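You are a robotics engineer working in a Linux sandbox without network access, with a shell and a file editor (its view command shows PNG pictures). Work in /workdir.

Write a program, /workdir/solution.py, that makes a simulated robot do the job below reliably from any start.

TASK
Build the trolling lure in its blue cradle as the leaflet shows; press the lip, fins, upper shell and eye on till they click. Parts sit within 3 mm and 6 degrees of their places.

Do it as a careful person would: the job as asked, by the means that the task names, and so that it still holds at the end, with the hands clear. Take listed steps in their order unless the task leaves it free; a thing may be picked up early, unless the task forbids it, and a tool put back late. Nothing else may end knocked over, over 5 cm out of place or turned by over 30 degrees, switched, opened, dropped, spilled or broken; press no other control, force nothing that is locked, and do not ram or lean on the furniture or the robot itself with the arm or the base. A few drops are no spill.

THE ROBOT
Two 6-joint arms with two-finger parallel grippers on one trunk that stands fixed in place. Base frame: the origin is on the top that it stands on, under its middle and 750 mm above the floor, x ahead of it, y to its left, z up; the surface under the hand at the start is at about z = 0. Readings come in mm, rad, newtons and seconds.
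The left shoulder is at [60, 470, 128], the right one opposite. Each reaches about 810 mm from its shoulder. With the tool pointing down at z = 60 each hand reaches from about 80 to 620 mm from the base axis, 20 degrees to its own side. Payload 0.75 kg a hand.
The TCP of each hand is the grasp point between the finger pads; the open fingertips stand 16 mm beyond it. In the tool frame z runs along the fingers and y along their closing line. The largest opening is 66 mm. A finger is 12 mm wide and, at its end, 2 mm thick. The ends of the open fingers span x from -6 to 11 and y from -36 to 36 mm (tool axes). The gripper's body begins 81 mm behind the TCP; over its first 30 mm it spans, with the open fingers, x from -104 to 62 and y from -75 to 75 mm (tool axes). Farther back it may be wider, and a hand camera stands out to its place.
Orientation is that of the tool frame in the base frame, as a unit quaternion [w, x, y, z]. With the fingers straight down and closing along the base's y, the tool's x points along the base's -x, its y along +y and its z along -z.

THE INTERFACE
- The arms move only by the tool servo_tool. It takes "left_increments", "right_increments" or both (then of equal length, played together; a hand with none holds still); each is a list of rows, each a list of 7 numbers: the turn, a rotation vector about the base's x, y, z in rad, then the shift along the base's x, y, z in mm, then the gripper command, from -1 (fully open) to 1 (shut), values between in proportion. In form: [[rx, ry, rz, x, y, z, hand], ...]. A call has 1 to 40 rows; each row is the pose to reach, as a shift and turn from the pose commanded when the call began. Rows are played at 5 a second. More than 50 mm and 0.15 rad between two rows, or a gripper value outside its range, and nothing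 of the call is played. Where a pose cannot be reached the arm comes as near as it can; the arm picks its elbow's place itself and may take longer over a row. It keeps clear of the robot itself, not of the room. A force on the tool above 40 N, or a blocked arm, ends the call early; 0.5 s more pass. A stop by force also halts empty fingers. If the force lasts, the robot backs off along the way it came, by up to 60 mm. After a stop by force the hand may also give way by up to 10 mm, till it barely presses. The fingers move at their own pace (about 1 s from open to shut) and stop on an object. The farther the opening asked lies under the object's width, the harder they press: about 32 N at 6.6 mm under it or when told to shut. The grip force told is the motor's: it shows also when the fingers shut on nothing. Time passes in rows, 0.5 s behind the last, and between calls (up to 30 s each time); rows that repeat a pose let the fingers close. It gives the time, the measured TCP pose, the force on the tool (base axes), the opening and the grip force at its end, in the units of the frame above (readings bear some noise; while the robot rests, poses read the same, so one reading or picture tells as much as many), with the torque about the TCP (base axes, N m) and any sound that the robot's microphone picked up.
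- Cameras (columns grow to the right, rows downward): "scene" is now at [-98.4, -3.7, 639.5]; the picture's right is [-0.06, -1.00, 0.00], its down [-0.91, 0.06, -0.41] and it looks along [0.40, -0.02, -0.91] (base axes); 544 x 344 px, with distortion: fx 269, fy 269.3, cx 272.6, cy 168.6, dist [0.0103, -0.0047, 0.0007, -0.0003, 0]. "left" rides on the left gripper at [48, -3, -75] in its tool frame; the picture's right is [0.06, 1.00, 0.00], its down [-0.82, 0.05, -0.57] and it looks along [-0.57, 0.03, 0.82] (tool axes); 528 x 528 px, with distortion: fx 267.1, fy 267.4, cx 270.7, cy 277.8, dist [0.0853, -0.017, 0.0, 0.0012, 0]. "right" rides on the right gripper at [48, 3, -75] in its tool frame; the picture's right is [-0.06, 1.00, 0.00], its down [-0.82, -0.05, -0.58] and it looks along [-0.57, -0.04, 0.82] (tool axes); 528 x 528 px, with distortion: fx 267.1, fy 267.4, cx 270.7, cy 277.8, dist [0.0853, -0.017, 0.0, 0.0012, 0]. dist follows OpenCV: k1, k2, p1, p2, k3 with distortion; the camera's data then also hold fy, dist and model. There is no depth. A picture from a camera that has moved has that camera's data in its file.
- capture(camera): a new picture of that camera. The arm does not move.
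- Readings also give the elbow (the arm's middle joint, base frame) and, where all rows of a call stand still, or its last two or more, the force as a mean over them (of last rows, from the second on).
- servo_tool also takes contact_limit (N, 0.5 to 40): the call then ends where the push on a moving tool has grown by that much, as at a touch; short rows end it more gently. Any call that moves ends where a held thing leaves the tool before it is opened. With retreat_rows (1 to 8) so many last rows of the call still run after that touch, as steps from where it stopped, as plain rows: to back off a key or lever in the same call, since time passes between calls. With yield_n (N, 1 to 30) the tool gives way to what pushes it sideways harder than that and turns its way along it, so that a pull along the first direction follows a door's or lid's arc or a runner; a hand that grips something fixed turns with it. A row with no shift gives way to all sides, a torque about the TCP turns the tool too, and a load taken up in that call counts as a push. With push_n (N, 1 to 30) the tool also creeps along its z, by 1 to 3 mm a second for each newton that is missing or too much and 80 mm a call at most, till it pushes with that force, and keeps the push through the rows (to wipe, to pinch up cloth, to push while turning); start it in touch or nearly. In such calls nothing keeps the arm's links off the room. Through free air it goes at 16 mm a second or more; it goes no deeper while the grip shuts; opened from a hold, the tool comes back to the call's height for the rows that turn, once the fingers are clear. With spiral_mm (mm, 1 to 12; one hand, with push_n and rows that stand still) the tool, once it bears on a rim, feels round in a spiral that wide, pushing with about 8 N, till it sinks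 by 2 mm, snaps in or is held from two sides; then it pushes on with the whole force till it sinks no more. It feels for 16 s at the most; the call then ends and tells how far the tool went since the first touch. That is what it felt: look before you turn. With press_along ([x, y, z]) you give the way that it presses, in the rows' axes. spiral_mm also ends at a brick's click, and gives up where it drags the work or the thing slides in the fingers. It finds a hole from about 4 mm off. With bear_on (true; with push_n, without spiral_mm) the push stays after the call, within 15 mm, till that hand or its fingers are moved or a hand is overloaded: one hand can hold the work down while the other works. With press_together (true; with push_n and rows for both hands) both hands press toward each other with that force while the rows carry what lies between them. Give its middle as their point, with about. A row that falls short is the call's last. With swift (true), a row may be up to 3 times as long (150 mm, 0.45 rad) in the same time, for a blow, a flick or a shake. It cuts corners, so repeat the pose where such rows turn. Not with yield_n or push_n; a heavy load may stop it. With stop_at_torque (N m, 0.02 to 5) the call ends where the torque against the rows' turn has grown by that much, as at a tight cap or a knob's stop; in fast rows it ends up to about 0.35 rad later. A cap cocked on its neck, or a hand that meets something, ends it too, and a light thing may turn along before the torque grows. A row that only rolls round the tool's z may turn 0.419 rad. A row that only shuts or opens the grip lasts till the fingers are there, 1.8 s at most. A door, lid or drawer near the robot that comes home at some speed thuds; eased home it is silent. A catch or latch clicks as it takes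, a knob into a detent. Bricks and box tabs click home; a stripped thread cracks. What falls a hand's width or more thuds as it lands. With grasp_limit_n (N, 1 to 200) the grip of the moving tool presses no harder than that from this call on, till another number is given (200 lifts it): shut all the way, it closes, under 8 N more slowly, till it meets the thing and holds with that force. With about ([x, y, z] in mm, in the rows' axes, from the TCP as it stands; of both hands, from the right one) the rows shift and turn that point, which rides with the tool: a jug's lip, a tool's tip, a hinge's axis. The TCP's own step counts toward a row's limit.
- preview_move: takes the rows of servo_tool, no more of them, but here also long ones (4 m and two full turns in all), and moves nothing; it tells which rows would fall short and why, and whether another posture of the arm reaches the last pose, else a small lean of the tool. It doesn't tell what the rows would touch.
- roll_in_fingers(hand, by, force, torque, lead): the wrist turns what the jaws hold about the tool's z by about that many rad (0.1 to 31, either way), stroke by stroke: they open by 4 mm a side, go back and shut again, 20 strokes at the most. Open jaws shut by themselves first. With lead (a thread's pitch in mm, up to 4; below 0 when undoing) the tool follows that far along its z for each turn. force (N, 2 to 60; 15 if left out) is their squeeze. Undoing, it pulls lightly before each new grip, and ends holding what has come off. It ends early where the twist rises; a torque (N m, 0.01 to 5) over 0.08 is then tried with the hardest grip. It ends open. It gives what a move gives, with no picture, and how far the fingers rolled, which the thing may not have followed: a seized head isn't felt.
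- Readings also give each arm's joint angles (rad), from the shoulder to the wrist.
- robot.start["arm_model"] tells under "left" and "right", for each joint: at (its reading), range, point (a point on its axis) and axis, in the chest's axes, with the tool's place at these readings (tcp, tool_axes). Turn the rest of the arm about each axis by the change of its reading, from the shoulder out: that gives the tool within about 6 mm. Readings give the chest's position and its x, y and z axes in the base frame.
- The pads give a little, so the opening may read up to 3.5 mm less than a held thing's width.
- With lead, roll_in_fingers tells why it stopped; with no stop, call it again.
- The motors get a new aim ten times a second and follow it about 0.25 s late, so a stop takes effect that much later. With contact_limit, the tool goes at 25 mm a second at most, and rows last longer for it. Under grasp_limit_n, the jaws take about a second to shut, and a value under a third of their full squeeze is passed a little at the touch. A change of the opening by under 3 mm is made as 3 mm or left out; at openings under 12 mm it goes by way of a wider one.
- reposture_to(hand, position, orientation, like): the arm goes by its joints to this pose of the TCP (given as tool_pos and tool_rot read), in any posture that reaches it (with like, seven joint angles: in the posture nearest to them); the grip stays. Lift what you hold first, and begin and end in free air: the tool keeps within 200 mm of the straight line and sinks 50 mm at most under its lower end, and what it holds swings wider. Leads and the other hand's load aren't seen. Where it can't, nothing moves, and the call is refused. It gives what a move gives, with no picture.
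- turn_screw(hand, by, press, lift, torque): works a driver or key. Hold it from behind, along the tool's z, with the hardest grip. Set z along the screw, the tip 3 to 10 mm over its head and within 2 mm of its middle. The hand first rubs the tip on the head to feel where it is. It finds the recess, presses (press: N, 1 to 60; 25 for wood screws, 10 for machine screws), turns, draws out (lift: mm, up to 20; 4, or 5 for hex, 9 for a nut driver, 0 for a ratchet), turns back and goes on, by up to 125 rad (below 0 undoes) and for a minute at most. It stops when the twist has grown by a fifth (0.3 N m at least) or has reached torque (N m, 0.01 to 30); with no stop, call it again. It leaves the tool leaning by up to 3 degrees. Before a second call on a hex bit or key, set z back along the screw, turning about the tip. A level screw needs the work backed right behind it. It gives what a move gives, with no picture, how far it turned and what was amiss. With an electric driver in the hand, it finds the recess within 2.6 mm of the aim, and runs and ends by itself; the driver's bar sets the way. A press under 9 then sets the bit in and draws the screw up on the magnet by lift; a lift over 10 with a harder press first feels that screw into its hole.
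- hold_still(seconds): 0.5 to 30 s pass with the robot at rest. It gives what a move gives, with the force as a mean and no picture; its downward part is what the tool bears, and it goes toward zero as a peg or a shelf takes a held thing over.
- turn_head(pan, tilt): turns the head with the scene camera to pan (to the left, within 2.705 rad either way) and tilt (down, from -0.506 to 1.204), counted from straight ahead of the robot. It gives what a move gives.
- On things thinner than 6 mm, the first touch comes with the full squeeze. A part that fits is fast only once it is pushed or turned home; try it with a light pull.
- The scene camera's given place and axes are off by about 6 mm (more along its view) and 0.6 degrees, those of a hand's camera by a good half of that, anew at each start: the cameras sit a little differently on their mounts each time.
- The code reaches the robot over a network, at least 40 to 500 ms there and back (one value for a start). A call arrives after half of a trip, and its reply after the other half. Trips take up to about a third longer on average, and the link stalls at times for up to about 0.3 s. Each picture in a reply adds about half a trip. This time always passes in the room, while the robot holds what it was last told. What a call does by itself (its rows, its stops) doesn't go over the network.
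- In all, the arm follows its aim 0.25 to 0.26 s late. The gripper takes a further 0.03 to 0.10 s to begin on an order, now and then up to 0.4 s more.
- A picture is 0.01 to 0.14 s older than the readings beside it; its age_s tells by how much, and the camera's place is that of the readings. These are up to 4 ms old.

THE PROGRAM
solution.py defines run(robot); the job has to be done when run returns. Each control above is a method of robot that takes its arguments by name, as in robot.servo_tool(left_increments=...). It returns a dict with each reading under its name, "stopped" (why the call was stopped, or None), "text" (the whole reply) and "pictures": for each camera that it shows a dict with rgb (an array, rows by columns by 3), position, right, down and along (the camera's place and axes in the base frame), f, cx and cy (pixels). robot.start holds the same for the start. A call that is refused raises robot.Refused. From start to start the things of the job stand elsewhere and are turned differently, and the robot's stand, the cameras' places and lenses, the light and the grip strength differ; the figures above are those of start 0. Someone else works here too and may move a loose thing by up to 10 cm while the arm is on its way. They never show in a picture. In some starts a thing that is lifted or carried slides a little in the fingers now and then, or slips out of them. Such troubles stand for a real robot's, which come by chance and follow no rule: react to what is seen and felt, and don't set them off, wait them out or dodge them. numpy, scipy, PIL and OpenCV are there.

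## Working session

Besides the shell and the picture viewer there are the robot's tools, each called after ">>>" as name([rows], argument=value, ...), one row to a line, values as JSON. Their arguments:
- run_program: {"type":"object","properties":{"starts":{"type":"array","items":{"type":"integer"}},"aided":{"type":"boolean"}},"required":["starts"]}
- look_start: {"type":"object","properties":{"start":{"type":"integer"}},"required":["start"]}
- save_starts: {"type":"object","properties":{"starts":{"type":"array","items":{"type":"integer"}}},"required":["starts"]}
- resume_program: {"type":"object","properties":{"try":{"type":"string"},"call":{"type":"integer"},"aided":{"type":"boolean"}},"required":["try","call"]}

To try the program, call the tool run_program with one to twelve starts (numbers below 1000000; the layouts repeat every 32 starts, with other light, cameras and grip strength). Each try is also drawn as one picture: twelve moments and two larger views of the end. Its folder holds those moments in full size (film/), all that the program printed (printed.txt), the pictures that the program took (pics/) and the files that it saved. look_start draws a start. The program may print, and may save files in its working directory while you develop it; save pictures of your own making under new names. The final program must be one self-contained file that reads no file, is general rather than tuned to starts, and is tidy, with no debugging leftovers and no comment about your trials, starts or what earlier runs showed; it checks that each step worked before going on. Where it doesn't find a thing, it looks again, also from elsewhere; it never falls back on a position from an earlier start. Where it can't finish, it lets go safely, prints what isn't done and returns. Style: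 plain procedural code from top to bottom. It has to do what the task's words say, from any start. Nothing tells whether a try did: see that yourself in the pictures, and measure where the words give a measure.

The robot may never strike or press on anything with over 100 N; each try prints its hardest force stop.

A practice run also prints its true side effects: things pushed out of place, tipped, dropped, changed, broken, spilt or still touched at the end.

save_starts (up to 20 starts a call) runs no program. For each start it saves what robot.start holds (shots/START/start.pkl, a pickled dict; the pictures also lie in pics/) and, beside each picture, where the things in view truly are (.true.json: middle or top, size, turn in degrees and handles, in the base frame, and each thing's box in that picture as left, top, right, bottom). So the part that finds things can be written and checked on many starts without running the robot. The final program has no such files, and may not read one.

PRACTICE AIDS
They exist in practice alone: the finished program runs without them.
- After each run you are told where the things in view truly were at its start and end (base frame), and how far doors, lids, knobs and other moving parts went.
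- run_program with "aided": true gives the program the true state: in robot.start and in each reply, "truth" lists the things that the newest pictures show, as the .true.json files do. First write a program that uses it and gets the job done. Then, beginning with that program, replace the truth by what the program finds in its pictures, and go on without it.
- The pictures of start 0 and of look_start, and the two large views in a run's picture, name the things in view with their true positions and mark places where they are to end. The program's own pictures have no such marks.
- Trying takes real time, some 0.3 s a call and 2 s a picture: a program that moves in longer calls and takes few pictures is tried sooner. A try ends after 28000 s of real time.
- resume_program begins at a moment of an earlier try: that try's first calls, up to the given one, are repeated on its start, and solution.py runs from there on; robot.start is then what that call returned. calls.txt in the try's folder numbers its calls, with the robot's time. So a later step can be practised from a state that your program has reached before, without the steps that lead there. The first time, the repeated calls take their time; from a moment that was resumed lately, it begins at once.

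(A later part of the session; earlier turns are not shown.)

```bash
cd /workdir; cat src/i_job.py; cat src/a_frames.py
```

```text
# ---------------------------------------------------------------- looking round

# Where the left hand takes its first pictures: place, turn about z and lean. The right one mirrors them.
FIRST_LOOKS = [(-10, 200, 135, 0, 0), (-30, 140, 115, -70, 0), (-40, 230, 95, 60, 0), (40, 160, 85, -130, 0),
               (-60, 210, 80, 0, 20)]
SURVEY = [(-100, 30), (70, 30), (70, 130), (-100, 130), (-100, 230), (70, 230), (70, 330), (-100, 330)]


def look_at(robot, hand, place, distance, along=-UP):
    """A list with a view of a place, or an empty one if the hand cannot see it."""
    T = viewpoint(hand, place, distance, along)
    return [look(robot, hand)] if T is not None and travel(robot, hand, T) else []


def survey(robot):
    """Finds the kit, calibrates the arms on it and finds the parts; tells whether there is a kit."""
    meet_arms(robot)
    mat = find_mat(robot.start['pictures']['scene'])
    for pan in (0.0, 0.2, -0.2):
        if mat is None:
            note_reply(robot.turn_head(pan=pan, tilt=1.15))
            mat = find_mat(robot.capture(camera='scene')['pictures']['scene'])
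    if mat is None:
        return False
    for hand in HANDS:
        ARMS[hand]['base'] = inverse(mat)
    map_room(inverse(mat))
    for hand in HANDS:
        park(robot, hand)
    views = []
    for hand, side in zip(HANDS, (1, -1)):
        own = []
        for x, y, z, yaw, lean in FIRST_LOOKS:
            T = pose((x, side * y, z), spin(2, np.radians(side * yaw)) @ spin(1, np.radians(lean)) @ DOWN)
            if joint_room(hand, T) > 0 and travel(robot, hand, T):
                own.append(look(robot, hand))
        for x, y in SURVEY:
            own += look_at(robot, hand, (x, side * y, MAT_TOP), 200)
        park(robot, hand)
        for width in (66, 20):
            open_to(robot, hand, width)
            slide(robot, hand, (0, 0, 0), hold=2)
            measure_fingers(look(robot, hand), hand)
        ARMS[hand]['grip'] = -1.0
        learn_grey(hand, own)
        views += own
    leaflet = find_leaflet(views)
    if leaflet is not None:
        map_room(inverse(mat), leaflet @ pose((-4, 0, 0)), LEAFLET_HALF + 15)
    find_parts(views)
    find_parts(views, thorough=True)
    return True


def nearer_hand(place):
    return min(HANDS, key=lambda hand: np.linalg.norm(shoulder(hand) - place))


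def look_round(robot, place, distance):
    """Views of a place from two sides."""
    return [view for side in (-0.3, 0.3) for view in look_at(robot, nearer_hand(place), place, distance, (0, side, -1))]


def sweep(robot, kind, places, views):
    """Looks at these places too; tells whether that shows a missing part of this kind round them."""
    before = missing()[kind]
    if len(places) > 1:
        views += [view for place in places for view in look_at(robot, nearer_hand(place), place, 150 + RADII[kind])]
    for thorough in (False, True):
        find_parts(views, places[:, :2].mean(0), np.ptp(places[:, :2], axis=0) / 2 + 90, [kind], thorough)
        trace('search', kind, len(views), thorough, missing())
        if missing().get(kind, 0) < before:
            return True
    return False


def search(robot, kind, last, widely=True, views=(), least=1.0):
    """Looks for a missing part: round the pose that it last had, then all over the table."""
    before, views, rounds = len(PARTS), list(views), []
    if last is not None:
        place = np.array([*middle(kind, last)[:2], floor_at(middle(kind, last)) + 6])
        views += look_round(robot, place, 150 + RADII[kind])
        near = best_views(views, place)
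        accept([settled(kind, near, T, True) for T in [last] + tried_at(kind, near, place, True)], 1.4)
        rounds = [place[None], place + box((-60, 60), (-60, 60), 0)]
    rounds += [box(np.arange(-150, 130, 90), np.arange(0, 400, 95) * side, MAT_TOP) for side in (1, -1) if widely]
    if len(PARTS) == before and not any(sweep(robot, kind, places, views) for places in rounds) and least < 1:
        find_parts(views, wanted=[kind], least=least)
    if len(PARTS) > before and kind in KEYED and last is not None:
        PARTS[-1]['pose'] = nearest_same(kind, last, PARTS[-1]['pose'])
    return len(PARTS) > before


# ---------------------------------------------------------------- the job

ORDER = ('lower shell', 'lead', 'brass', 'ball', 'swivel', 'lip', 'belly fin', 'back fin', 'tail fin', 'upper shell', 'eye')


def forget(part):
    """Takes a part off the list of those whose place is known; gives the pose that it last had."""
    PARTS[:] = [other for other in PARTS if other is not part]
    return part['pose']


def in_seat(robot, part, views):
    """Whether a part is in its seat. Where that is not to be seen, it is looked for everywhere else."""
    kind = part['kind']
    if sits(part, views) or sits(part, look_round(robot, middle(kind, part['pose']), 125 + RADII[kind])):
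        return True
    if search(robot, kind, forget(part)):
        found = PARTS[-1]['pose']
        trace('strayed', PARTS[-1], displacement(nearest_same(kind, found, part['pose']), found))
        if not is_near(found, nearest_same(kind, found, part['pose']), 2.5, 0.12):
            return False
        PARTS.pop()
    PARTS.append(part)
    return True


def finish(robot, hand, part, clicks, content):
    """Checks a part that was let go in its seat, and presses it home if it is still to click; tells whether it is done.

    If content, a part that sits but will not click is left for the upper shell to press home."""
    for attempt in range(3):
        views = lure_is_home(robot, OTHER[hand] if part is lure() or part['kind'] in CLICKING else None)
        if part is lure():
            return bool(views)
        if WORLD['clicks'] > clicks:
            return True
        if not in_seat(robot, part, views):
            return False
        if part['kind'] not in CLICKING:
            return True
        if attempt < 2:
            poke(robot, hand, part, clicks)
    trace('unclicked')
    return content


def loose(kind):
    return [part for part in PARTS if part['kind'] == kind and part['seat'] is None]


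def assemble(robot, kind, seat):
    """One step of the leaflet; tells whether it worked."""
    last, patience, misses, has_toppled, clicks = None, 9, 0, False, WORLD['clicks']
    if kind in ORDER[-2:]:
        clicks = sum(part['kind'] in CLICKING and part['seat'] is not None for part in PARTS)
    for _ in range(24):
        if not loose(kind) and not search(robot, kind, last, least=0.7):
            return False
        goal, views = seat_pose(kind, seat), []
        plan, part = min(((plan_for(part, goal, patience), part) for part in loose(kind)), key=lambda pair: pair[0]['price'])
        has_toppled |= tilt_of(kind, part['pose'][:3, :3]) > 1
        trace('plan', plan['hand'], part, plan['rest'] is not None, plan['price'])
        if np.isfinite(plan['price']):
            views, planned = inspect(robot, plan), part['pose']
        if views and confirm(part, views):
            again, views = plan_for(part, goal, patience, [plan['hand']]), []
            if not np.isfinite(again['price']) and not is_near(planned, part['pose'], 3, 0.1):
                continue
            plan = again if np.isfinite(again['price']) else dict(plan, tool=part['pose'] @ inverse(planned) @ plan['tool'])
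            if take(robot, part, plan):
                if plan['rest'] is not None:
                    put_down(robot, part, plan['rest'])
                    patience += 6
                elif put_in(robot, part, seat, clicks):
                    if finish(robot, plan['hand'], part, clicks, misses > (1 if kind in ('belly fin', 'back fin') else 3)):
                        return True
                    part['seat'], misses = None, misses + 1
                    for other in loose(kind) if kind in KEYED and (has_toppled or misses % 2 == 0) else []:
                        other['pose'], patience = other['pose'] @ pose(R=OVER[1]), 9
                    continue
        last = forget(part)
        search(robot, kind, last, False, views)
    return False


def all_inside(robot):
    """Looks, before the lure is closed, whether all its loose parts are still in their seats."""
    views = [view for y in (65, -20) for view in look_round(robot, CRADLE[:3, 3] + [0, y, 0], 140)]
    return all([in_seat(robot, part, best_views(views, part['pose'][:3, 3], 3)) for part in list(PARTS)
                if part['kind'] in ('lead', 'brass', 'ball', 'swivel')])


def open_steps():
    return [(kind, seat) for kind in ORDER for seat in range(len(SEATS.get(kind, [0])))
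            if not any(part['kind'] == kind and part['seat'] == seat for part in PARTS)]


def run(robot):
    if survey(robot):
        for _ in range(30):
            if not open_steps():
                break
            kind, seat = open_steps()[0]
            if (kind != 'upper shell' or all_inside(robot)) and not assemble(robot, kind, seat):
                break
        for hand in HANDS:
            park(robot, hand)
    lacking = [kind for kind, _ in open_steps()]
    lacking += ['a click'] * (not lacking and WORLD['clicks'] < len(CLICKING))
    lacking += ['the lure home in its cradle'] * (not WORLD['lure home'])
    print('Not done: ' + ', '.join(lacking) if lacking else 'The lure is built.')
"""Builds the trolling lure in its cradle.

Lengths are in mm, angles in rad. Poses are 4 x 4 matrices in the mat's frame (origin under the
mat's middle, x away from the robot, y toward the cradle's nose, z up from the table) unless they
are called readings, which are in the robot's base frame.
"""
import cv2
import numpy as np
from scipy.spatial import ConvexHull, cKDTree
from scipy.spatial.transform import Rotation

HANDS = ('left', 'right')
OTHER = {'left': 'right', 'right': 'left'}
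UP = np.array([0.0, 0.0, 1.0])
DOWN = np.diag([-1.0, 1.0, -1.0])


# ---------------------------------------------------------------- frames

def unit(v):
    v = np.asarray(v, float)
    return v / (np.linalg.norm(v, axis=-1, keepdims=True) + 1e-12)


def spin(axis, angle):
    """Rotation matrices about x, y or z (axis 0, 1 or 2)."""
    i, j = (axis + 1) % 3, (axis + 2) % 3
    R = np.zeros(np.shape(angle) + (3, 3))
    R[..., axis, axis] = 1
    R[..., i, i] = R[..., j, j] = np.cos(angle)
    R[..., j, i] = np.sin(angle)
    R[..., i, j] = -np.sin(angle)
    return R


def turn(vector):
    vector = np.asarray(vector, float)
    return Rotation.from_rotvec(vector.reshape(-1, 3)).as_matrix().reshape(vector.shape + (3,))


def turn_vector(R):
    return Rotation.from_matrix(R.reshape(-1, 3, 3)).as_rotvec().reshape(R.shape[:-1])


def pose(place=(0, 0, 0), R=np.eye(3)):
    place = np.asarray(place, float)
    T = np.zeros(np.broadcast_shapes(place.shape[:-1], R.shape[:-2]) + (4, 4))
    T[..., :3, :3], T[..., :3, 3], T[..., 3, 3] = R, place, 1
    return T


def inverse(T):
    return np.linalg.inv(T)


def nudged(T, step):
    """T turned by step[:3] and shifted by step[3:], both in its own axes."""
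    return T @ pose(step[..., 3:], turn(step[..., :3]))


def gap(A, B):
    """The step that nudges A to B."""
    D = inverse(A) @ B
    return np.concatenate([turn_vector(D[..., :3, :3]), D[..., :3, 3]], -1)


def shifted(T, by):
    return pose(by) @ T


def carry(T, points):
    return points @ np.swapaxes(T[..., :3, :3], -1, -2) + T[..., None, :3, 3]


def displaced(T, step):
    """T turned about its own origin by step[:3] and shifted by step[3:], both in the outer axes."""
    return pose(T[..., :3, 3] + step[..., 3:], turn(step[..., :3]) @ T[..., :3, :3])


def displacement(A, B):
    return np.concatenate([turn_vector(B[..., :3, :3] @ inverse(A[..., :3, :3])), B[..., :3, 3] - A[..., :3, 3]], -1)


def is_near(A, B, distance, angle):
    return (np.linalg.norm(gap(A, B).reshape(2, 3), axis=1) < [angle, distance]).all()


def box(*ranges):
    return np.stack(np.meshgrid(*ranges), -1).reshape(-1, 3).astype(float)
```

```bash
cd /workdir; cat src/f_finding.py
```

```text
# ---------------------------------------------------------------- finding the parts

# The colours a kind may have, against the mat's grey: log red over green, and log yellow over blue.
HUES = {'belly fin': (.7, 3, .1, 1.05), 'tail fin': (.6, 1.6, .6, 2.5), 'back fin': (-3, -.35, -.2, .8),
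        'brass': (-.1, .55, .7, 3), 'eye': (-.1, .55, .7, 3), 'lead': (-.2, .2, -.3, .3), 'ball': (-.2, .25, -.2, .45),
        'swivel': (-.2, .25, -.3, .4), 'lip': (-.3, .15, -.35, .3), 'lower shell': (-.15, .3, -.1, .6),
        'upper shell': (-.6, 1.2, .8, 4)}
YAWS = spin(2, np.radians(np.arange(0, 360, 15)))
FLIP, ON_SIDE = spin(0, np.pi), spin(1, np.pi / 2)


def on_peg(toward):
    """A fin lies level on its holders, or on its peg and its blade's edge with either face up."""
    tipped = [turn(0.17 * np.cross(UP, face @ unit(toward))) @ face for face in (np.eye(3), FLIP)]
    return np.vstack([YAWS] + [YAWS @ R for R in tipped])


RESTING = {'ball': YAWS[:1], 'lead': np.vstack([YAWS[:1], YAWS[:12] @ ON_SIDE]),
           'brass': np.vstack([YAWS[:1], YAWS[:12] @ ON_SIDE]), 'swivel': YAWS @ spin(0, -0.12),
           'eye': np.vstack([YAWS[:1], [FLIP], YAWS[::2] @ spin(1, 0.75), YAWS[::2] @ spin(1, 2.0)]),
           'lip': np.vstack([YAWS @ ON_SIDE, YAWS @ spin(0, 0.138)]), 'tail fin': on_peg((0, -1, 0))[:48],
           'belly fin': on_peg((-1, -.3, 0)), 'back fin': on_peg((1, 0, 0)),
           'lower shell': YAWS, 'upper shell': YAWS}
ANY_TILT = np.vstack([spin(1, np.radians((0, 45, 90, 135, 180)))]
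                     + [spin(1, tilt) @ YAWS[::step] for tilt, step in zip(np.radians((30, 65, 115, 150)), (4, 3, 3, 4))]
                     + [ON_SIDE @ YAWS[3::3]])
# The turns that leave a part looking the same.
OVER = np.array([np.eye(3), spin(1, np.pi)])
SAME = {kind: pose(R=turns) for kinds, turns in (
    (SHAPES, OVER[:1]), (('swivel', 'lip', 'tail fin'), OVER), (('lead', 'brass'), np.vstack([YAWS, YAWS @ FLIP])),
    (('eye',), YAWS), (('ball',), np.vstack([YAWS @ spin(0, roll) for roll in (0, -.2, .2)]))) for kind in kinds}
# These look the same either way up, but click only one way up, which has to be found by trying.
KEYED = ('lip', 'tail fin')
WAYS = {kind: turns[:1] if kind in KEYED else turns for kind, turns in SAME.items()}
# Where the kit's holders take the parts.
HOMES = {'lower shell': [pose((100, 129, 34))], 'upper shell': [pose((100, -140, 20))],
         'lead': [pose((-105, y, 21)) for y in (270, 220)], 'brass': [pose((-53, y, 20)) for y in (270, 220)],
         'ball': [pose((8, y, 24)) for y in (270, 220, 170)],
         'swivel': [pose((22, y, 23), spin(2, np.pi)) for y in (100, 38, -24)],
         'lip': [pose((28, -157.8, 31))], 'eye': [pose((28, -231.7, 20))]}
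SURE = {'lower shell': .45, 'upper shell': .42, 'lead': .36, 'brass': .3, 'ball': .36, 'swivel': .45, 'lip': .48,
        'belly fin': .45, 'back fin': .45, 'tail fin': .45, 'eye': .42}
MIDDLES = {kind: (cloud.min(0) + cloud.max(0)) / 2 for kind, cloud in CLOUDS.items()}
RADII = {kind: np.linalg.norm(cloud - MIDDLES[kind], axis=1).max() for kind, cloud in CLOUDS.items()}


def middle(kind, T):
    return carry(T, MIDDLES[kind][None])[..., 0, :]


def learn_grey(hand, views):
    spots = box(np.arange(-5, 60, 10), np.arange(-300, 300, 10), MAT_TOP)
    found = [colours(view, project(view, spots))[in_sight(view, spots)] for view in views]
    ARMS[hand]['grey'] = np.median(np.log(np.vstack(found) + 6), axis=0)


def in_sight(view, points):
    ahead = unit(points - view['pose'][:3, 3]) @ view['pose'][:3, 2] > 0.55
    return ahead & (sample(view['free'], project(view, points), False) > 0)


def has_hue(kind, view, rgb):
    red, green, blue = np.moveaxis(np.log(rgb + np.float32(6)) - ARMS[view['hand']]['grey'].astype(np.float32), -1, 0)
    low, high, dull, vivid = HUES[kind]
    return (low < red - green) & (red - green < high) & (dull < (red + green) / 2 - blue) & ((red + green) / 2 - blue < vivid)


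def blocks_of(tops, bottom=MAT_TOP):
    return [box((x - a / 2, x + a / 2), (y - b / 2, y + b / 2), (bottom, top)) for x, y, a, b, top in tops]


def rim_of(x, y, length, width, top):
    """A rectangle's rim as short pieces."""
    return [piece for side in (-.5, .5) for k in np.arange(-.45, .5, .1)
            for piece in ((x + side * length, y + k * width, 0, width / 10, top),
                          (x + k * length, y + side * width, length / 10, 0, top))]


WOODEN_BLOCKS = blocks_of(HOLDERS + STANDS)
RIB_BLOCKS = blocks_of(RIBS + POSTS)
RIM_BLOCKS = blocks_of(rim_of(*PLATE)) + blocks_of(rim_of(0, 0, *2 * MAT_HALF, MAT_TOP), 0)


def floor_at(places, lure_too=True):
    """The height of the table, the mat, the cradle's plate or the lower shell's face at these places."""
    on_plate = (np.abs(places[..., :2] - PLATE[:2]) < np.array(PLATE[2:4]) / 2).all(-1)
    floor = np.where(on_plate, PLATE[4], MAT_TOP * (np.abs(places[..., :2]) < MAT_HALF).all(-1))
    if lure_too and any(part['seat'] is not None for part in PARTS):
        x, y = np.moveaxis(places[..., :2] - CRADLE[:2, 3], -1, 0)
        floor = np.where(np.abs(x) < np.interp(y, *np.transpose(SHELL_WIDTHS), left=0, right=0), CRADLE[2, 3], floor)
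    return floor


def is_grey(kind):
    return HUES[kind][0] < 0 < HUES[kind][1] and HUES[kind][2] < 0


def unexplained(views, kind, spots):
    """A map over the spots, of a kind's colour or, if it is grey, of edges that nothing known explains."""
    known = [part for part in PARTS if part['kind'] != 'lower shell' or part['seat'] is None]
    total, weights = 0, 0
    for view in views:
        free = without(view, known, 10)['free']
        for block in WOODEN_BLOCKS + is_grey(kind) * (RIB_BLOCKS + RIM_BLOCKS * (kind != 'ball')):
            blot(free, view, block, 7)
        pixels = project(view, spots)
        if kind == 'ball':
            signs = 2 * shine(view, spots - 2 * UP)
        elif is_grey(kind):
            plain = cv2.morphologyEx(view['smooth'], cv2.MORPH_OPEN, np.ones((3, 3)))
            plain = cv2.GaussianBlur(np.log(plain / np.float32(64) + 12), (0, 0), 0.8)
            edges = np.sqrt(sum(cv2.Sobel(plain, cv2.CV_32F, *k) ** 2 for k in ((1, 0), (0, 1))).mean(2)) / 8
            signs = np.clip((sample(edges, pixels) - .015) / .05, 0, 1)
        else:
            signs = has_hue(kind, view, colours(view, pixels))
        near = np.minimum(150 / np.linalg.norm(spots - view['pose'][:3, 3], axis=-1), 1) ** 2
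        weight = in_sight(dict(view, free=free), spots) * near
        total, weights = total + weight * signs, weights + weight
    return cv2.GaussianBlur(total, (0, 0), 1) / (cv2.GaussianBlur(weights, (0, 0), 1) + 0.1)


def best_views(views, place, count=4):
    """The nearest views that show a place, from differing sides."""
    around = place + box((-7, 7), (-7, 7), (0,))
    showing = [view for view in views if in_sight(view, around).sum() >= 3]
    chosen = []
    for view in sorted(showing, key=lambda view: np.linalg.norm(view['pose'][:3, 3] - place)):
        if all(np.linalg.norm(view['pose'][:3, 3] - other['pose'][:3, 3]) > 15 for other in chosen):
            chosen.append(view)
    return chosen[:count]


def slide_over(kind, views, T, shifts):
    """The best of these shifts of a pose, by the edges under its outline, and its score."""
    total, count = 0, 10
    for view in views:
        points, at, normal, bright = silhouette(kind, view, T)
        points, at, normal, bright = (column[::len(at) // 30 + 1] for column in (points, at, normal, bright))
        guides = carry(T, points if 'shell' in kind else MIDDLES[kind][None])
        moved = at + project(view, guides + shifts[:, None]) - project(view, guides)
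        if len(at):
            apart = 1.5 + RADII[kind] / 20
            inside, outside = colours(view, moved - apart * normal), colours(view, moved + apart * normal)
            step = contrast(inside, outside, bright, SHAPES[kind][1]) * 60 / ((inside + outside).mean(-1) / 2 + 12)
            total, count = total + np.clip(step / 20, -0.3, 1).sum(1), count + len(at)
    return (total.max() / count, shifted(T, shifts[total.argmax()])) if count > 10 else (0.0, T)


def likeness(kind, views, T):
    """The share of the part's body that shows the part's colour. Glare may pale a colour in some of the views."""
    body = carry(T, MIDDLES[kind] + 0.8 * (CLOUDS[kind][::len(CLOUDS[kind]) // 100] - MIDDLES[kind]))
    seen = [has_hue(kind, view, colours(view, project(view, body))[in_sight(view, body)]) for view in views]
    shares = [like.mean() for like in seen if len(like) > 10] or [0]
    return np.mean(shares) if is_grey(kind) else max(shares)


def shine(view, places):
    """How much of a highlight shows where balls at these places would mirror the lamps overhead, from 0 to 1."""
    mirror = places + 6 * unit(unit(view['pose'][:3, 3] - places) + UP)
    return sample(view['glint'], project(view, mirror)) / 255


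def by_shine(views, T):
    """A ball's pose moved to where its highlight shows best, and how well."""
    places = T[:3, 3] + box(np.arange(-5, 5.1, 0.5), np.arange(-5, 5.1, 0.5), 0)
    seen = np.array([in_sight(view, places) for view in views] + [0 * places[:, 0]])
    level = sum(shine(view, places) * weight for view, weight in zip(views, seen)) / (seen.sum(0) + 0.3)
    best = cv2.GaussianBlur(level.reshape(21, 21), (0, 0), 2).argmax()
    return pose(places[best], T[:3, :3]), level[best]


def outshines(views, place, radii=(5.5, 7.5)):
    """How much brighter the middle of a ball at this place is than the most of it and its rim, from 0 to 1."""
    inner = place + box(*[np.linspace(-2.8, 2.8, 7)] * 3)
    ratios = [0.0]
    for view in views:
        ray = unit(place - view['pose'][:3, 3])
        across = unit(np.cross(ray, (1, 0, 0)))
        rim = place + lathe([(radius, 0) for radius in radii]) @ np.array([across, np.cross(ray, across), ray])
        values = [colours(view, project(view, points)).min(-1) + 12 for points in (inner, rim)]
        ratios.append(np.percentile(values[0], 99) / max(np.percentile(values[0], 65), np.percentile(values[1], 80)))
    return np.clip((np.mean(ratios[1:] or ratios) - 1.05) / 0.4, 0, 1)


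def even_top(views, T):
    """Whether a weight at T stands upright and shows one even shade all over its top."""
    top = T[:3, 3] + lathe([(1, 11), (3.5, 11)])
    shades = [np.log(colours(view, project(view, top)).mean(-1) + 6).std() for view in views]
    return abs(T[2, 2]) > 0.9 and np.median(shades or [1]) < 0.06


def tried_at(kind, views, place, thorough=False):
    """The likeliest poses of a part of this kind at a place: at rest on the floor or, if thorough, in any way."""
    size, turns = RADII[kind], RESTING[kind]
    reach = np.linspace(-1, 1, 7) * max(size / 3, 5.4)
    shifts = box(reach, reach, (0, 6, 12) if 'fin' in kind or thorough else (0,))
    floors = np.unique(floor_at(place + box((-6, 0, 6), (-6, 0, 6), 0))) if size < 15 or thorough else [floor_at(place)]
    if kind == 'ball':
        return [pose((*place[:2], floor + 6)) for floor in floors]
    if 'shell' in kind:
        turns = (spin(2, np.radians(np.arange(0, 360, 6)))[:, None] @ spin(0, np.array([0, -.15, .15])[:1 + 2 * thorough]))
        shifts, floors = box(np.arange(-35, 36, 7), np.arange(-35, 36, 7), (0, 11, 22)), [floor_at(place)]
    elif thorough:
        turns = YAWS[::2, None] @ ANY_TILT[:len(ANY_TILT) if size > 15 else 5]
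    tries = []
    for floor in floors:
        for R in turns.reshape(-1, 3, 3):
            T = pose(place - R @ MIDDLES[kind], R)
            T[2, 3] = floor - (CLOUDS[kind] @ R[2]).min()
            tries.append(slide_over(kind, views[:4 - thorough], T, shifts))
    tries.sort(key=lambda tried: -tried[0])
    return [T for score, T in tries[:8 if thorough else 4 if size > 15 else 2] if score > 0.2]


def settled(kind, views, T, thorough=False):
    """A part fitted from a rough pose, with a score for how well the pictures bear it out."""
    if RADII[kind] > 15:
        for reaches in [(14, 11, 8)] * ('shell' in kind) + [(8, 6, 4, 3), (5, 3, 2, 2)]:
            T, share = fit_part(kind, views, T, [0.3] * 3 + [6] * 3, reaches)
    elif kind == 'ball':
        T, glint = by_shine(views, T)
        T, share = fit_part(kind, views, T, [0.1] * 3 + [0.3, 0.3, 0.1], (3, 2, 2))
        share = glint * outshines(views, T[:3, 3]) * (0.6 + min(share, 0.4))
    else:
        T, share = fit_part(kind, views, T, [0.1 + 0.2 * thorough] * 3 + [6, 6, 0.4 + 3 * thorough], (4, 3, 2, 2))
    points = carry(T, CLOUDS[kind][::4])
    if kind == 'lead':
        share *= 1.35 if even_top(views, T) else 0.9
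    if RADII[kind] < 15:
        share *= min(np.mean([in_sight(view, points).mean() for view in views] or [0]) / 0.9, 1)
    floors = np.array([floor_at(points + by, False) for by in box((-3, 3), (-3, 3), 0)])
    lies = (floors.min(0) - points[:, 2]).max() < 4 and (points[:, 2] - floor_at(points)).min() < 17
    score = share * min(likeness(kind, views, T) / 0.4, 1) * (lies or 'shell' in kind) * (1 if len(views) > 1 else 0.5)
    for other, place in WORLD['doubted']:
        score *= 0.8 if other == kind and np.linalg.norm(place - middle(kind, T)) < 6 else 1
    return {'kind': kind, 'pose': T, 'score': score, 'hand': None, 'seat': None, 'views': views}


def levelled(kind, R, resting):
    """R tipped into the nearest of these ways of lying."""
    ups = (resting[:, 2] @ SAME[kind][:, :3, :3]).reshape(-1, 3)
    return turn(np.cross(R @ ups[(ups @ R[2]).argmax()], UP)) @ R


def rested(kind, views, T):
    """A fitted pose, or, if the pictures bear that out about as well, the like one at rest on the ground or in a holder."""
    if kind == 'ball':
        return T
    homes = [home for home in HOMES.get(kind, []) if np.linalg.norm(home[:3, 3] - T[:3, 3]) < 4 + 4 * (kind == 'lip')]
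    level = levelled(kind, T[:3, :3], homes[0][None, :3, :3] if homes else RESTING[kind])
    level = pose(middle(kind, T) - level @ MIDDLES[kind], level)
    points = carry(level, CLOUDS[kind])
    ground = np.min([WORLD['ground'][cells(points + by)] for by in box((-1.5, 1.5), (-1.5, 1.5), 0)], axis=0)
    drop = homes[0][2, 3] - level[2, 3] if homes else (np.maximum(ground, floor_at(points)) - points[:, 2]).max()
    level, share = fit_part(kind, views, shifted(level, drop * UP), [.01, .01, .1, 3, 3, .2], (5, 3, 2, 2))
    free = fit_part(kind, views, T, POSE_NOISE, (2,))[1]
    trace('rested', displacement(T, level), share, free)
    return level if abs(drop) < 5 and share > (0.9 if 'fin' in kind else 0.8) * free else T


def candidates(views, kind, around, radius, thorough):
    """Fits of a kind at the places where the views show most signs of it."""
    xs, ys = (np.arange(c - r, c + r, 2.0) for c, r in zip(around, radius))
    spots = np.stack([*np.meshgrid(xs, ys, indexing='ij'), np.zeros((len(xs), len(ys)))], -1)
    open_table = cv2.dilate(WORLD['walls'][cells(spots)], np.ones((9, 9))) == 0
    count = (20 if RADII[kind] < 15 else 12) if is_grey(kind) and 'shell' not in kind else 4 + 6 * (RADII[kind] < 15)
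    found, tried = [], [np.full(3, np.inf)]
    clear = [without(view, [part for part in PARTS if part['kind'] != 'lower shell' or part['seat'] is None], 3)
             for view in views]
    for height in {'lead': (8, 20), 'lip': (3, 22), 'ball': (8,)}.get(kind, (8, 20)[:1 + thorough]):
        spots[..., 2] = floor_at(spots) + height
        blur = 7.5 if (kind, height) == ('lip', 3) else max(RADII[kind] / 6, 2)
        level = cv2.GaussianBlur((unexplained(views, kind, spots) * open_table).astype(np.float32), (0, 0), blur)
        peaks = np.argwhere((level == cv2.dilate(level, np.ones((5, 5)))) & (level > 0.1))
        for place in spots[tuple(peaks[np.argsort(-level[tuple(peaks.T)])].T)][:count // (1 + 2 * thorough)]:
            if np.linalg.norm((tried - place)[:, :2], axis=1).min() > 3:
                tried.append(place)
                near = best_views(clear, place)
                found += [settled(kind, near, T, thorough) for T in tried_at(kind, near, place, thorough)]
    return found


def apart(part, other):
    """Whether a part can be where it is said to be, given another one. Things may lie on the lure."""
    if other['seat'] is not None and 'shell' in part['kind'] + other['kind']:
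        return True
    inner = [carry(one['pose'], MIDDLES[one['kind']] + 0.7 * (CLOUDS[one['kind']][::8] - MIDDLES[one['kind']]))[:, :2]
             for one in (part, other)]
    return cKDTree(inner[0]).query(inner[1])[0].min() > 1.5


def missing():
    return {kind: count for kind in SHAPES
            if (count := len(SEATS.get(kind, [0])) - sum(part['kind'] == kind for part in PARTS)) > 0}


def accept(found, least):
    for part in sorted(found, key=lambda part: -part['score']):
        if part['score'] > least * SURE[part['kind']] and part['kind'] in missing() and all(
                apart(part, other) for other in PARTS if other['hand'] is None):
            part['pose'] = rested(part['kind'], part.pop('views'), part['pose'])
            if part['kind'] in KEYED and part['pose'][2, 2] < 0:
                part['pose'] = part['pose'] @ pose(R=OVER[1])
            PARTS.append(part)


def find_parts(views, around=(0, 0), radius=(250, 480), wanted=SHAPES, thorough=False, least=1.0):
    """Adds to the known parts those of the missing ones that these views show."""
    accept([settled(kind, best_views(views, middle(kind, T)), T) for kind in missing() for T in HOMES.get(kind, [])
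            if kind in wanted and (np.abs(T[:2, 3] - around) < radius).all()], 1.3)
    for kinds in (('lower shell', 'upper shell'), ('tail fin', 'belly fin', 'back fin', 'eye', 'brass'),
                  ('lip', 'swivel'), ('ball', 'lead')):
        accept([part for kind in kinds if kind in missing() and kind in wanted for way in {thorough, thorough or 'fin' in kind}
                for part in candidates(views, kind, around, radius, way)], least)


def find_leaflet(views):
    """The pose of the middle of the leaflet's lower edge, or None."""
    xs, ys = np.arange(130, 220.0), np.arange(-360, 360.0)
    spots = np.stack([*np.meshgrid(xs, ys, indexing='ij'), np.zeros((len(xs), len(ys)))], -1)
    rise, weight = 0, 0.1
    for view in views:
        seen = in_sight(view, spots)
        value = np.log(colours(view, project(view, spots)).mean(-1) + 12)
        step = np.roll(value, -5, 0) - np.roll(value, 1, 0)
        rise, weight = rise + seen * np.clip(step / 0.3, -1, 1), weight + seen
    along = np.r_[np.arange(-206, 207, 4), np.outer((-1, 1), np.arange(216, 260, 4)).ravel()]
    tries = box(np.arange(154, 190), np.arange(-90, 91, 3), np.radians(np.arange(-4, 4.1, 0.5)))
    points = np.dstack([tries[:, 1:2] + along - ys[0], tries[:, :1] - tries[:, 2:] * along - xs[0]])
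    score = (sample((rise / weight).astype(np.float32), points) * np.sign(LEAFLET_HALF - np.abs(along))).mean(1)
    x, y, yaw = tries[score.argmax()]
    return pose((x, y, 0), spin(2, yaw)) if score.max() > 0.3 else None
```

```bash
cd /workdir; cat sm.py; cat exp.py; cat harness.py; cat hv.py; python3 sm.py 030 'start36' 2>&1 | head -5
```

```text
import sys,glob,re
# sm.py run [kinds regex] [only-odd]: one line per step
pat=sys.argv[2] if len(sys.argv)>2 else '.'
odd=len(sys.argv)>3
for f in sorted(glob.glob('/workdir/runs/%s*/trace.txt'%sys.argv[1])):
    s=open(f).read(); name=f.split('/')[-2].split('start')[1]
    for blk in re.split(r'(?m)^(?=\d+ =====)',s)[1:]:
        L=[l.split(' ',2) for l in blk.strip().split('\n')]
        if not re.search(pat,L[0][2]): continue
        o=[name,L[0][0],L[0][2]+':']; cnt={}
        for i,l in enumerate(L[1:],1):
            w=l[1]; a=l[2] if len(l)>2 else ''; nx=L[i+1][1] if i+1<len(L) else ''; cnt[w]=cnt.get(w,0)+1
            num=re.findall(r'-?\d+\.?\d*(?:e-?\d+)?|inf',a)
            if w=='plan': o.append(a[0].upper()+('r' if 'True' in a else '')+num[-1][:3])
            elif w=='lifted': o.append('w'+num[0][:-1]+'@'+l[0])
            elif w=='miss': o.append('m') if o[-1][0]!='m' else o.append(o.pop()+'m')
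            elif w=='low': o.append('h%.1f'%float(num[2]))
            elif w=='felt': o.append('f%.1f'%float(num[2]))
            elif w=='reply': o.append('<'+a.replace('the force on the tool passed i','F').replace('the held thing left the tool','LEFT').replace(' ','')[:14]+'>')
            elif w=='press' and nx!='press': o.append('p'+num[0])
            elif w=='seat': o.append('s'+num[6][1:]); cnt['lowseat']=cnt.get('lowseat',0)+(float(num[6])<.36)
            elif w=='search': o.append('S') if o[-1][0]!='S' else o.append(o.pop()+'S')
            elif w=='confirm': 
                if float(num[-1])<.33: o.append('c'+num[-1][1:])
            elif w=='poke': o.append('POKE%.1f'%float(num[2]))
            elif w=='TRUE': o.append('T'+re.sub(r'array|[()\[\] ]|\.0|\.(?=[,\]])','',a.split(') (')[0]))
            elif w not in('low','held','lure','watch','at','MARK','press','rock','shut','rested'): o.append('{'+w+' '+a[:40]+'}')
        if odd and cnt.get('plan')==1 and cnt.get('low')==1 and not cnt.get('lowseat') and not any(k in cnt for k in('felt','poke','search','reseat','LOST','bumped','wide','strayed')) and cnt.get('miss',0)<4: continue
        print(' '.join(o))
import traceback
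def report(kind, seat):
    part = [p for p in PARTS if p['kind'] == kind and p['seat'] == seat]
    if not part or not LOG['truth']: return
    t, s = true_at(kind, middle(kind, part[0]['pose'])), true_at('lower shell', np.zeros(3))
    trace('TRUE', t and (t['centre'].round(1), t['yaw'], t['tilt']), s and (s['centre'].round(1), s['yaw'], s['tilt']))
def steps(robot, first=('lower shell', 0), last=None):
    todo = [(kind, seat) for kind in ORDER for seat in range(len(SEATS.get(kind, [0])))]
    for kind, seat in todo[todo.index(first):todo.index(last) + 1 if last else None]:
        LOG['tag'] = (kind, seat); trace('=====', kind, seat); mark('%s%d' % (kind, seat))
        try:
            if kind == 'upper shell' and not all_inside(robot):
                print('RECHECK', open_steps()[:-2], end='; ')
                for st in open_steps()[:-2]: assemble(robot, *st); report(*st)
            ok = assemble(robot, kind, seat); report(kind, seat)
        except Exception as e:
            ok = False; open('errors.txt', 'a').write(traceback.format_exc()); print('EXC', repr(e)[:60], end='; ')
            for p in held_parts(): p['hand'] = None
        if not ok: print(kind, 'FAILED', end='; ')
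        save()
        if not ok and kind == 'lower shell': return
    for h in HANDS: park(robot, h)
def experiment(robot):
    LOG['tag'] = 'survey'
    survey(robot); mark('cal'); print('missing', missing())
    steps(robot)
import gzip, pickle, time, glob, os
np.set_printoptions(precision=2, suppress=True, linewidth=190)
LOG = {'calls': [], 'views': [], 'truth': None, 'n': 0, 't': 0, 'marks': []}
class Rec:
    def __init__(s, r):
        s.r = r; s.start = r.start; s.Refused = r.Refused; LOG['truth'] = r.start.get('truth'); LOG['truth0'] = LOG['truth']
        LOG['all'] = {}
    def __getattr__(s, name):
        f = getattr(s.r, name)
        def call(**k):
            rep = f(**k); LOG['n'] += 1; LOG['t'] = rep.get('t', LOG['t']); LOG['last'] = rep
            extra = {a: b for a, b in rep.items() if not a.startswith(('left', 'right', 'chest', 'head', 'text', 'truth', 'pictures', 'taken', 'stops so far', 'stopped in')) and a != 't' and b is not None}
            if extra: trace('reply', *[str(b)[:75] for b in extra.values()])
            if rep.get('truth'): LOG['truth'] = rep['truth']
            LOG['calls'].append((LOG['n'], name, {a: (b if not a.endswith('increments') else (a[0], len(b), b[-1])) for a, b in k.items()},
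                                 {a: b for a, b in rep.items() if a not in ('pictures', 'truth')}))
            return rep
        return call
_look = look
def look(robot, hand, *a, **k):
    v = _look(robot, hand, *a, **k)
    LOG['views'].append(dict({a: b for a, b in v.items() if not (isinstance(b, np.ndarray) and b.size > 1000)}, n=LOG['n'], truth=LOG['truth'], tag=LOG.get('tag'),
                             tools={h: tool(h) for h in HANDS}, widths={h: ARMS[h]['width'] for h in HANDS}, qs={h: ARMS[h]['q'] for h in HANDS},
                             parts=[dict(p) for p in PARTS]))
    os.makedirs('views', exist_ok=True); cv2.imwrite('views/%d.png' % LOG['n'], v['rgb'][:, :, ::-1], [cv2.IMWRITE_PNG_COMPRESSION, 1])
    return v
STATE = ('ARMS', 'PARTS', 'WORLD')
def slim(): return dict(ARMS=ARMS, PARTS=PARTS, WORLD={k: (v.astype(np.float16) if k in ('ground', 'walls') else v) for k, v in WORLD.items()})
def fat():
    for k in ('ground', 'walls'): WORLD[k] = WORLD[k].astype(np.float32)
    for a in ARMS.values(): a.setdefault('refused', []); a.setdefault('mount pull', a['mount certainty'] @ a.get('mount error', np.zeros(6)))
def save():
    LOG.pop('last', None)
    pickle.dump((LOG, slim()), open('log.pkl', 'wb'))
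def mark(name):
    pickle.dump((slim(), LOG['n'], LOG.get('offset')), gzip.open('mark_%s.pkl' % name, 'wb', 1))
    trace('MARK', name, round(LOG['t']))
def restore(run, name):
    st, LOG['n'], LOG['offset'] = pickle.load(gzip.open('/workdir/runs/%s/mark_%s.pkl' % (run, name), 'rb'))
    for k, v in st.items(): globals()[k].clear(); (globals()[k].update if isinstance(v, dict) else globals()[k].extend)(v)
    fat()
def truth(name=None):
    if LOG.get('offset') is None:
        LOG['offset'] = np.array([t for t in LOG['truth0'] if t['name'] == 'upper lure shell'][0]['centre']) - [100, -140, 30]
    return [dict(t, centre=np.array(t['centre']) - LOG['offset']) for t in LOG['truth'] if name is None or name in t['name']]
def down(x, y, z, yaw=0, pitch=0, roll=0):
    return pose((x, y, z), spin(2, np.radians(yaw)) @ spin(1, np.radians(pitch)) @ spin(0, np.radians(roll)) @ DOWN)
def run(robot):
    robot = Rec(robot); t0 = time.time()
    try: experiment(robot)
    finally:
        save(); print('calls', LOG['n'], 'pics', len(LOG['views']), 'sim t', round(LOG['t']), 'real', round(time.time() - t0), 'cpu', round(time.process_time()))
def txt(r,h):
    skip=('left_','right_','left j','right j','chest','head','t:','truth')
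    return 'w%.1f g%.0f F%s | '%(r[h+'_gripper_width'],r[h+'_grasp_force'],np.round(r[h+'_ft_force']))+' '.join(l for l in r['text'].split('\n') if not l.startswith(skip))[:420]
def ps(T): return '%s r%s'%(T[:3,3].round(1),np.degrees(turn_vector(T[:3,:3])).round(1))
def tt(name): return ['%s y%d t%d'%(t['centre'].astype(int),t['yaw'],t['tilt']) for t in truth(name)]

def fmt(x):
    if isinstance(x, dict) and 'kind' in x: return '%s@%s s%.2f' % (x['kind'], middle(x['kind'], x['pose']).round(1), x['score'])
    if isinstance(x, np.ndarray) and x.shape == (4, 4): return ps(x)
    if isinstance(x, np.ndarray) and x.shape == (6,): return '%s r%s' % (x[3:].round(1), np.degrees(x[:3]).round(1))
    if isinstance(x, float): return '%.2f' % x
    return str(x)
def trace(what, *a):
    if what == 'at': a = (a[0], gap(a[1], tool(a[0])), 'lean %d' % np.degrees(np.arccos(-a[1][2, 2])), a[2])
    if what == 'lifted': a = (ARMS[a[0]]['width'],)
    if what == 'held': a = (displacement(a[1], a[0]), a[2])
    line = '%d %s %s' % (LOG['n'], what, ' '.join(fmt(x) for x in a))
    open('trace.txt', 'a').write(' '.join(line.split()) + '\n')
def true_at(kind, c):
    t = [t for t in truth() if KIND.get(t['name']) == kind]
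    return min(t, key=lambda t: np.linalg.norm(t['centre'] - c)) if t else None
KIND={'lower lure shell':'lower shell','upper lure shell':'upper shell','lead ballast weight':'lead','brass ballast weight':'brass','rattle ball':'ball','hook swivel':'swivel','diving lip':'lip','tail fin':'tail fin','back fin':'back fin','belly fin':'belly fin','lure eye':'eye'}
def restore_at(robot, run, n):
    L, st = pickle.load(open('/workdir/runs/%s/log.pkl' % run, 'rb'))
    for k, v in st.items(): globals()[k].clear(); (globals()[k].update if isinstance(v, dict) else globals()[k].extend)(v)
    PARTS[:] = [d for d in L['views'] if d['n'] <= n][-1]['parts']
    LOG['n'], LOG['offset'] = n, L.get('offset')
    r = [c[3] for c in L['calls'] if c[0] <= n and 't' in c[3]][-1]
    for h in HANDS:
        inc = [c[2][h + '_increments'] for c in L['calls'] if c[0] <= n and h + '_increments' in c[2]][-1]
        ARMS[h].update(grip=inc[2][6], slack=np.zeros(6), q=backward(h, read_pose(r, h)))
    fat()
    note_reply(r)
# hv.py size mm run.start:call[:count] ... crops round the held part (or the part of the tag) at the last looks before call, with the pose fitted from them
exec(open('lib.py').read())
size=int(sys.argv[1]); R=float(sys.argv[2]); ims=[]
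for a in sys.argv[3:]:
    run,n,*c=a.split(':'); L=load(run.replace('.','_start')); V=[d for d in L['views'] if d['n']<=int(n)][-int(c[0] if c else 2):]
    for d in V:
        v=view_of(d); PARTS[:]=d['parts']
        held=[p for p in PARTS if p['hand']]
        cand=[p for p in PARTS if p['kind']==d['tag'][0]] or [p for e in L['views'] if e['n']<=d['n'] for p in e['parts'] if p['kind']==d['tag'][0]][-1:]
        p=(held or [min(cand,key=lambda p:np.linalg.norm(p['pose'][:3,3]-d['tools'][d['hand']][:3,3]))])[0]
        top=([q for q in PARTS if q['kind']=='upper shell' and q['seat']==0] or [lure()])[0]
        r=R*267/np.linalg.norm(v['pose'][:3,3]-p['pose'][:3,3])
        ims.append(label(crop(views_on(p,[v])[0],p['kind'],p['pose'],r=r,size=size,also=[(top['kind'],top['pose'])]*(top is not p)),'%s:%d %s'%(run[-2:],d['n'],d['hand'][0])))
mont(ims,1560//size)
```

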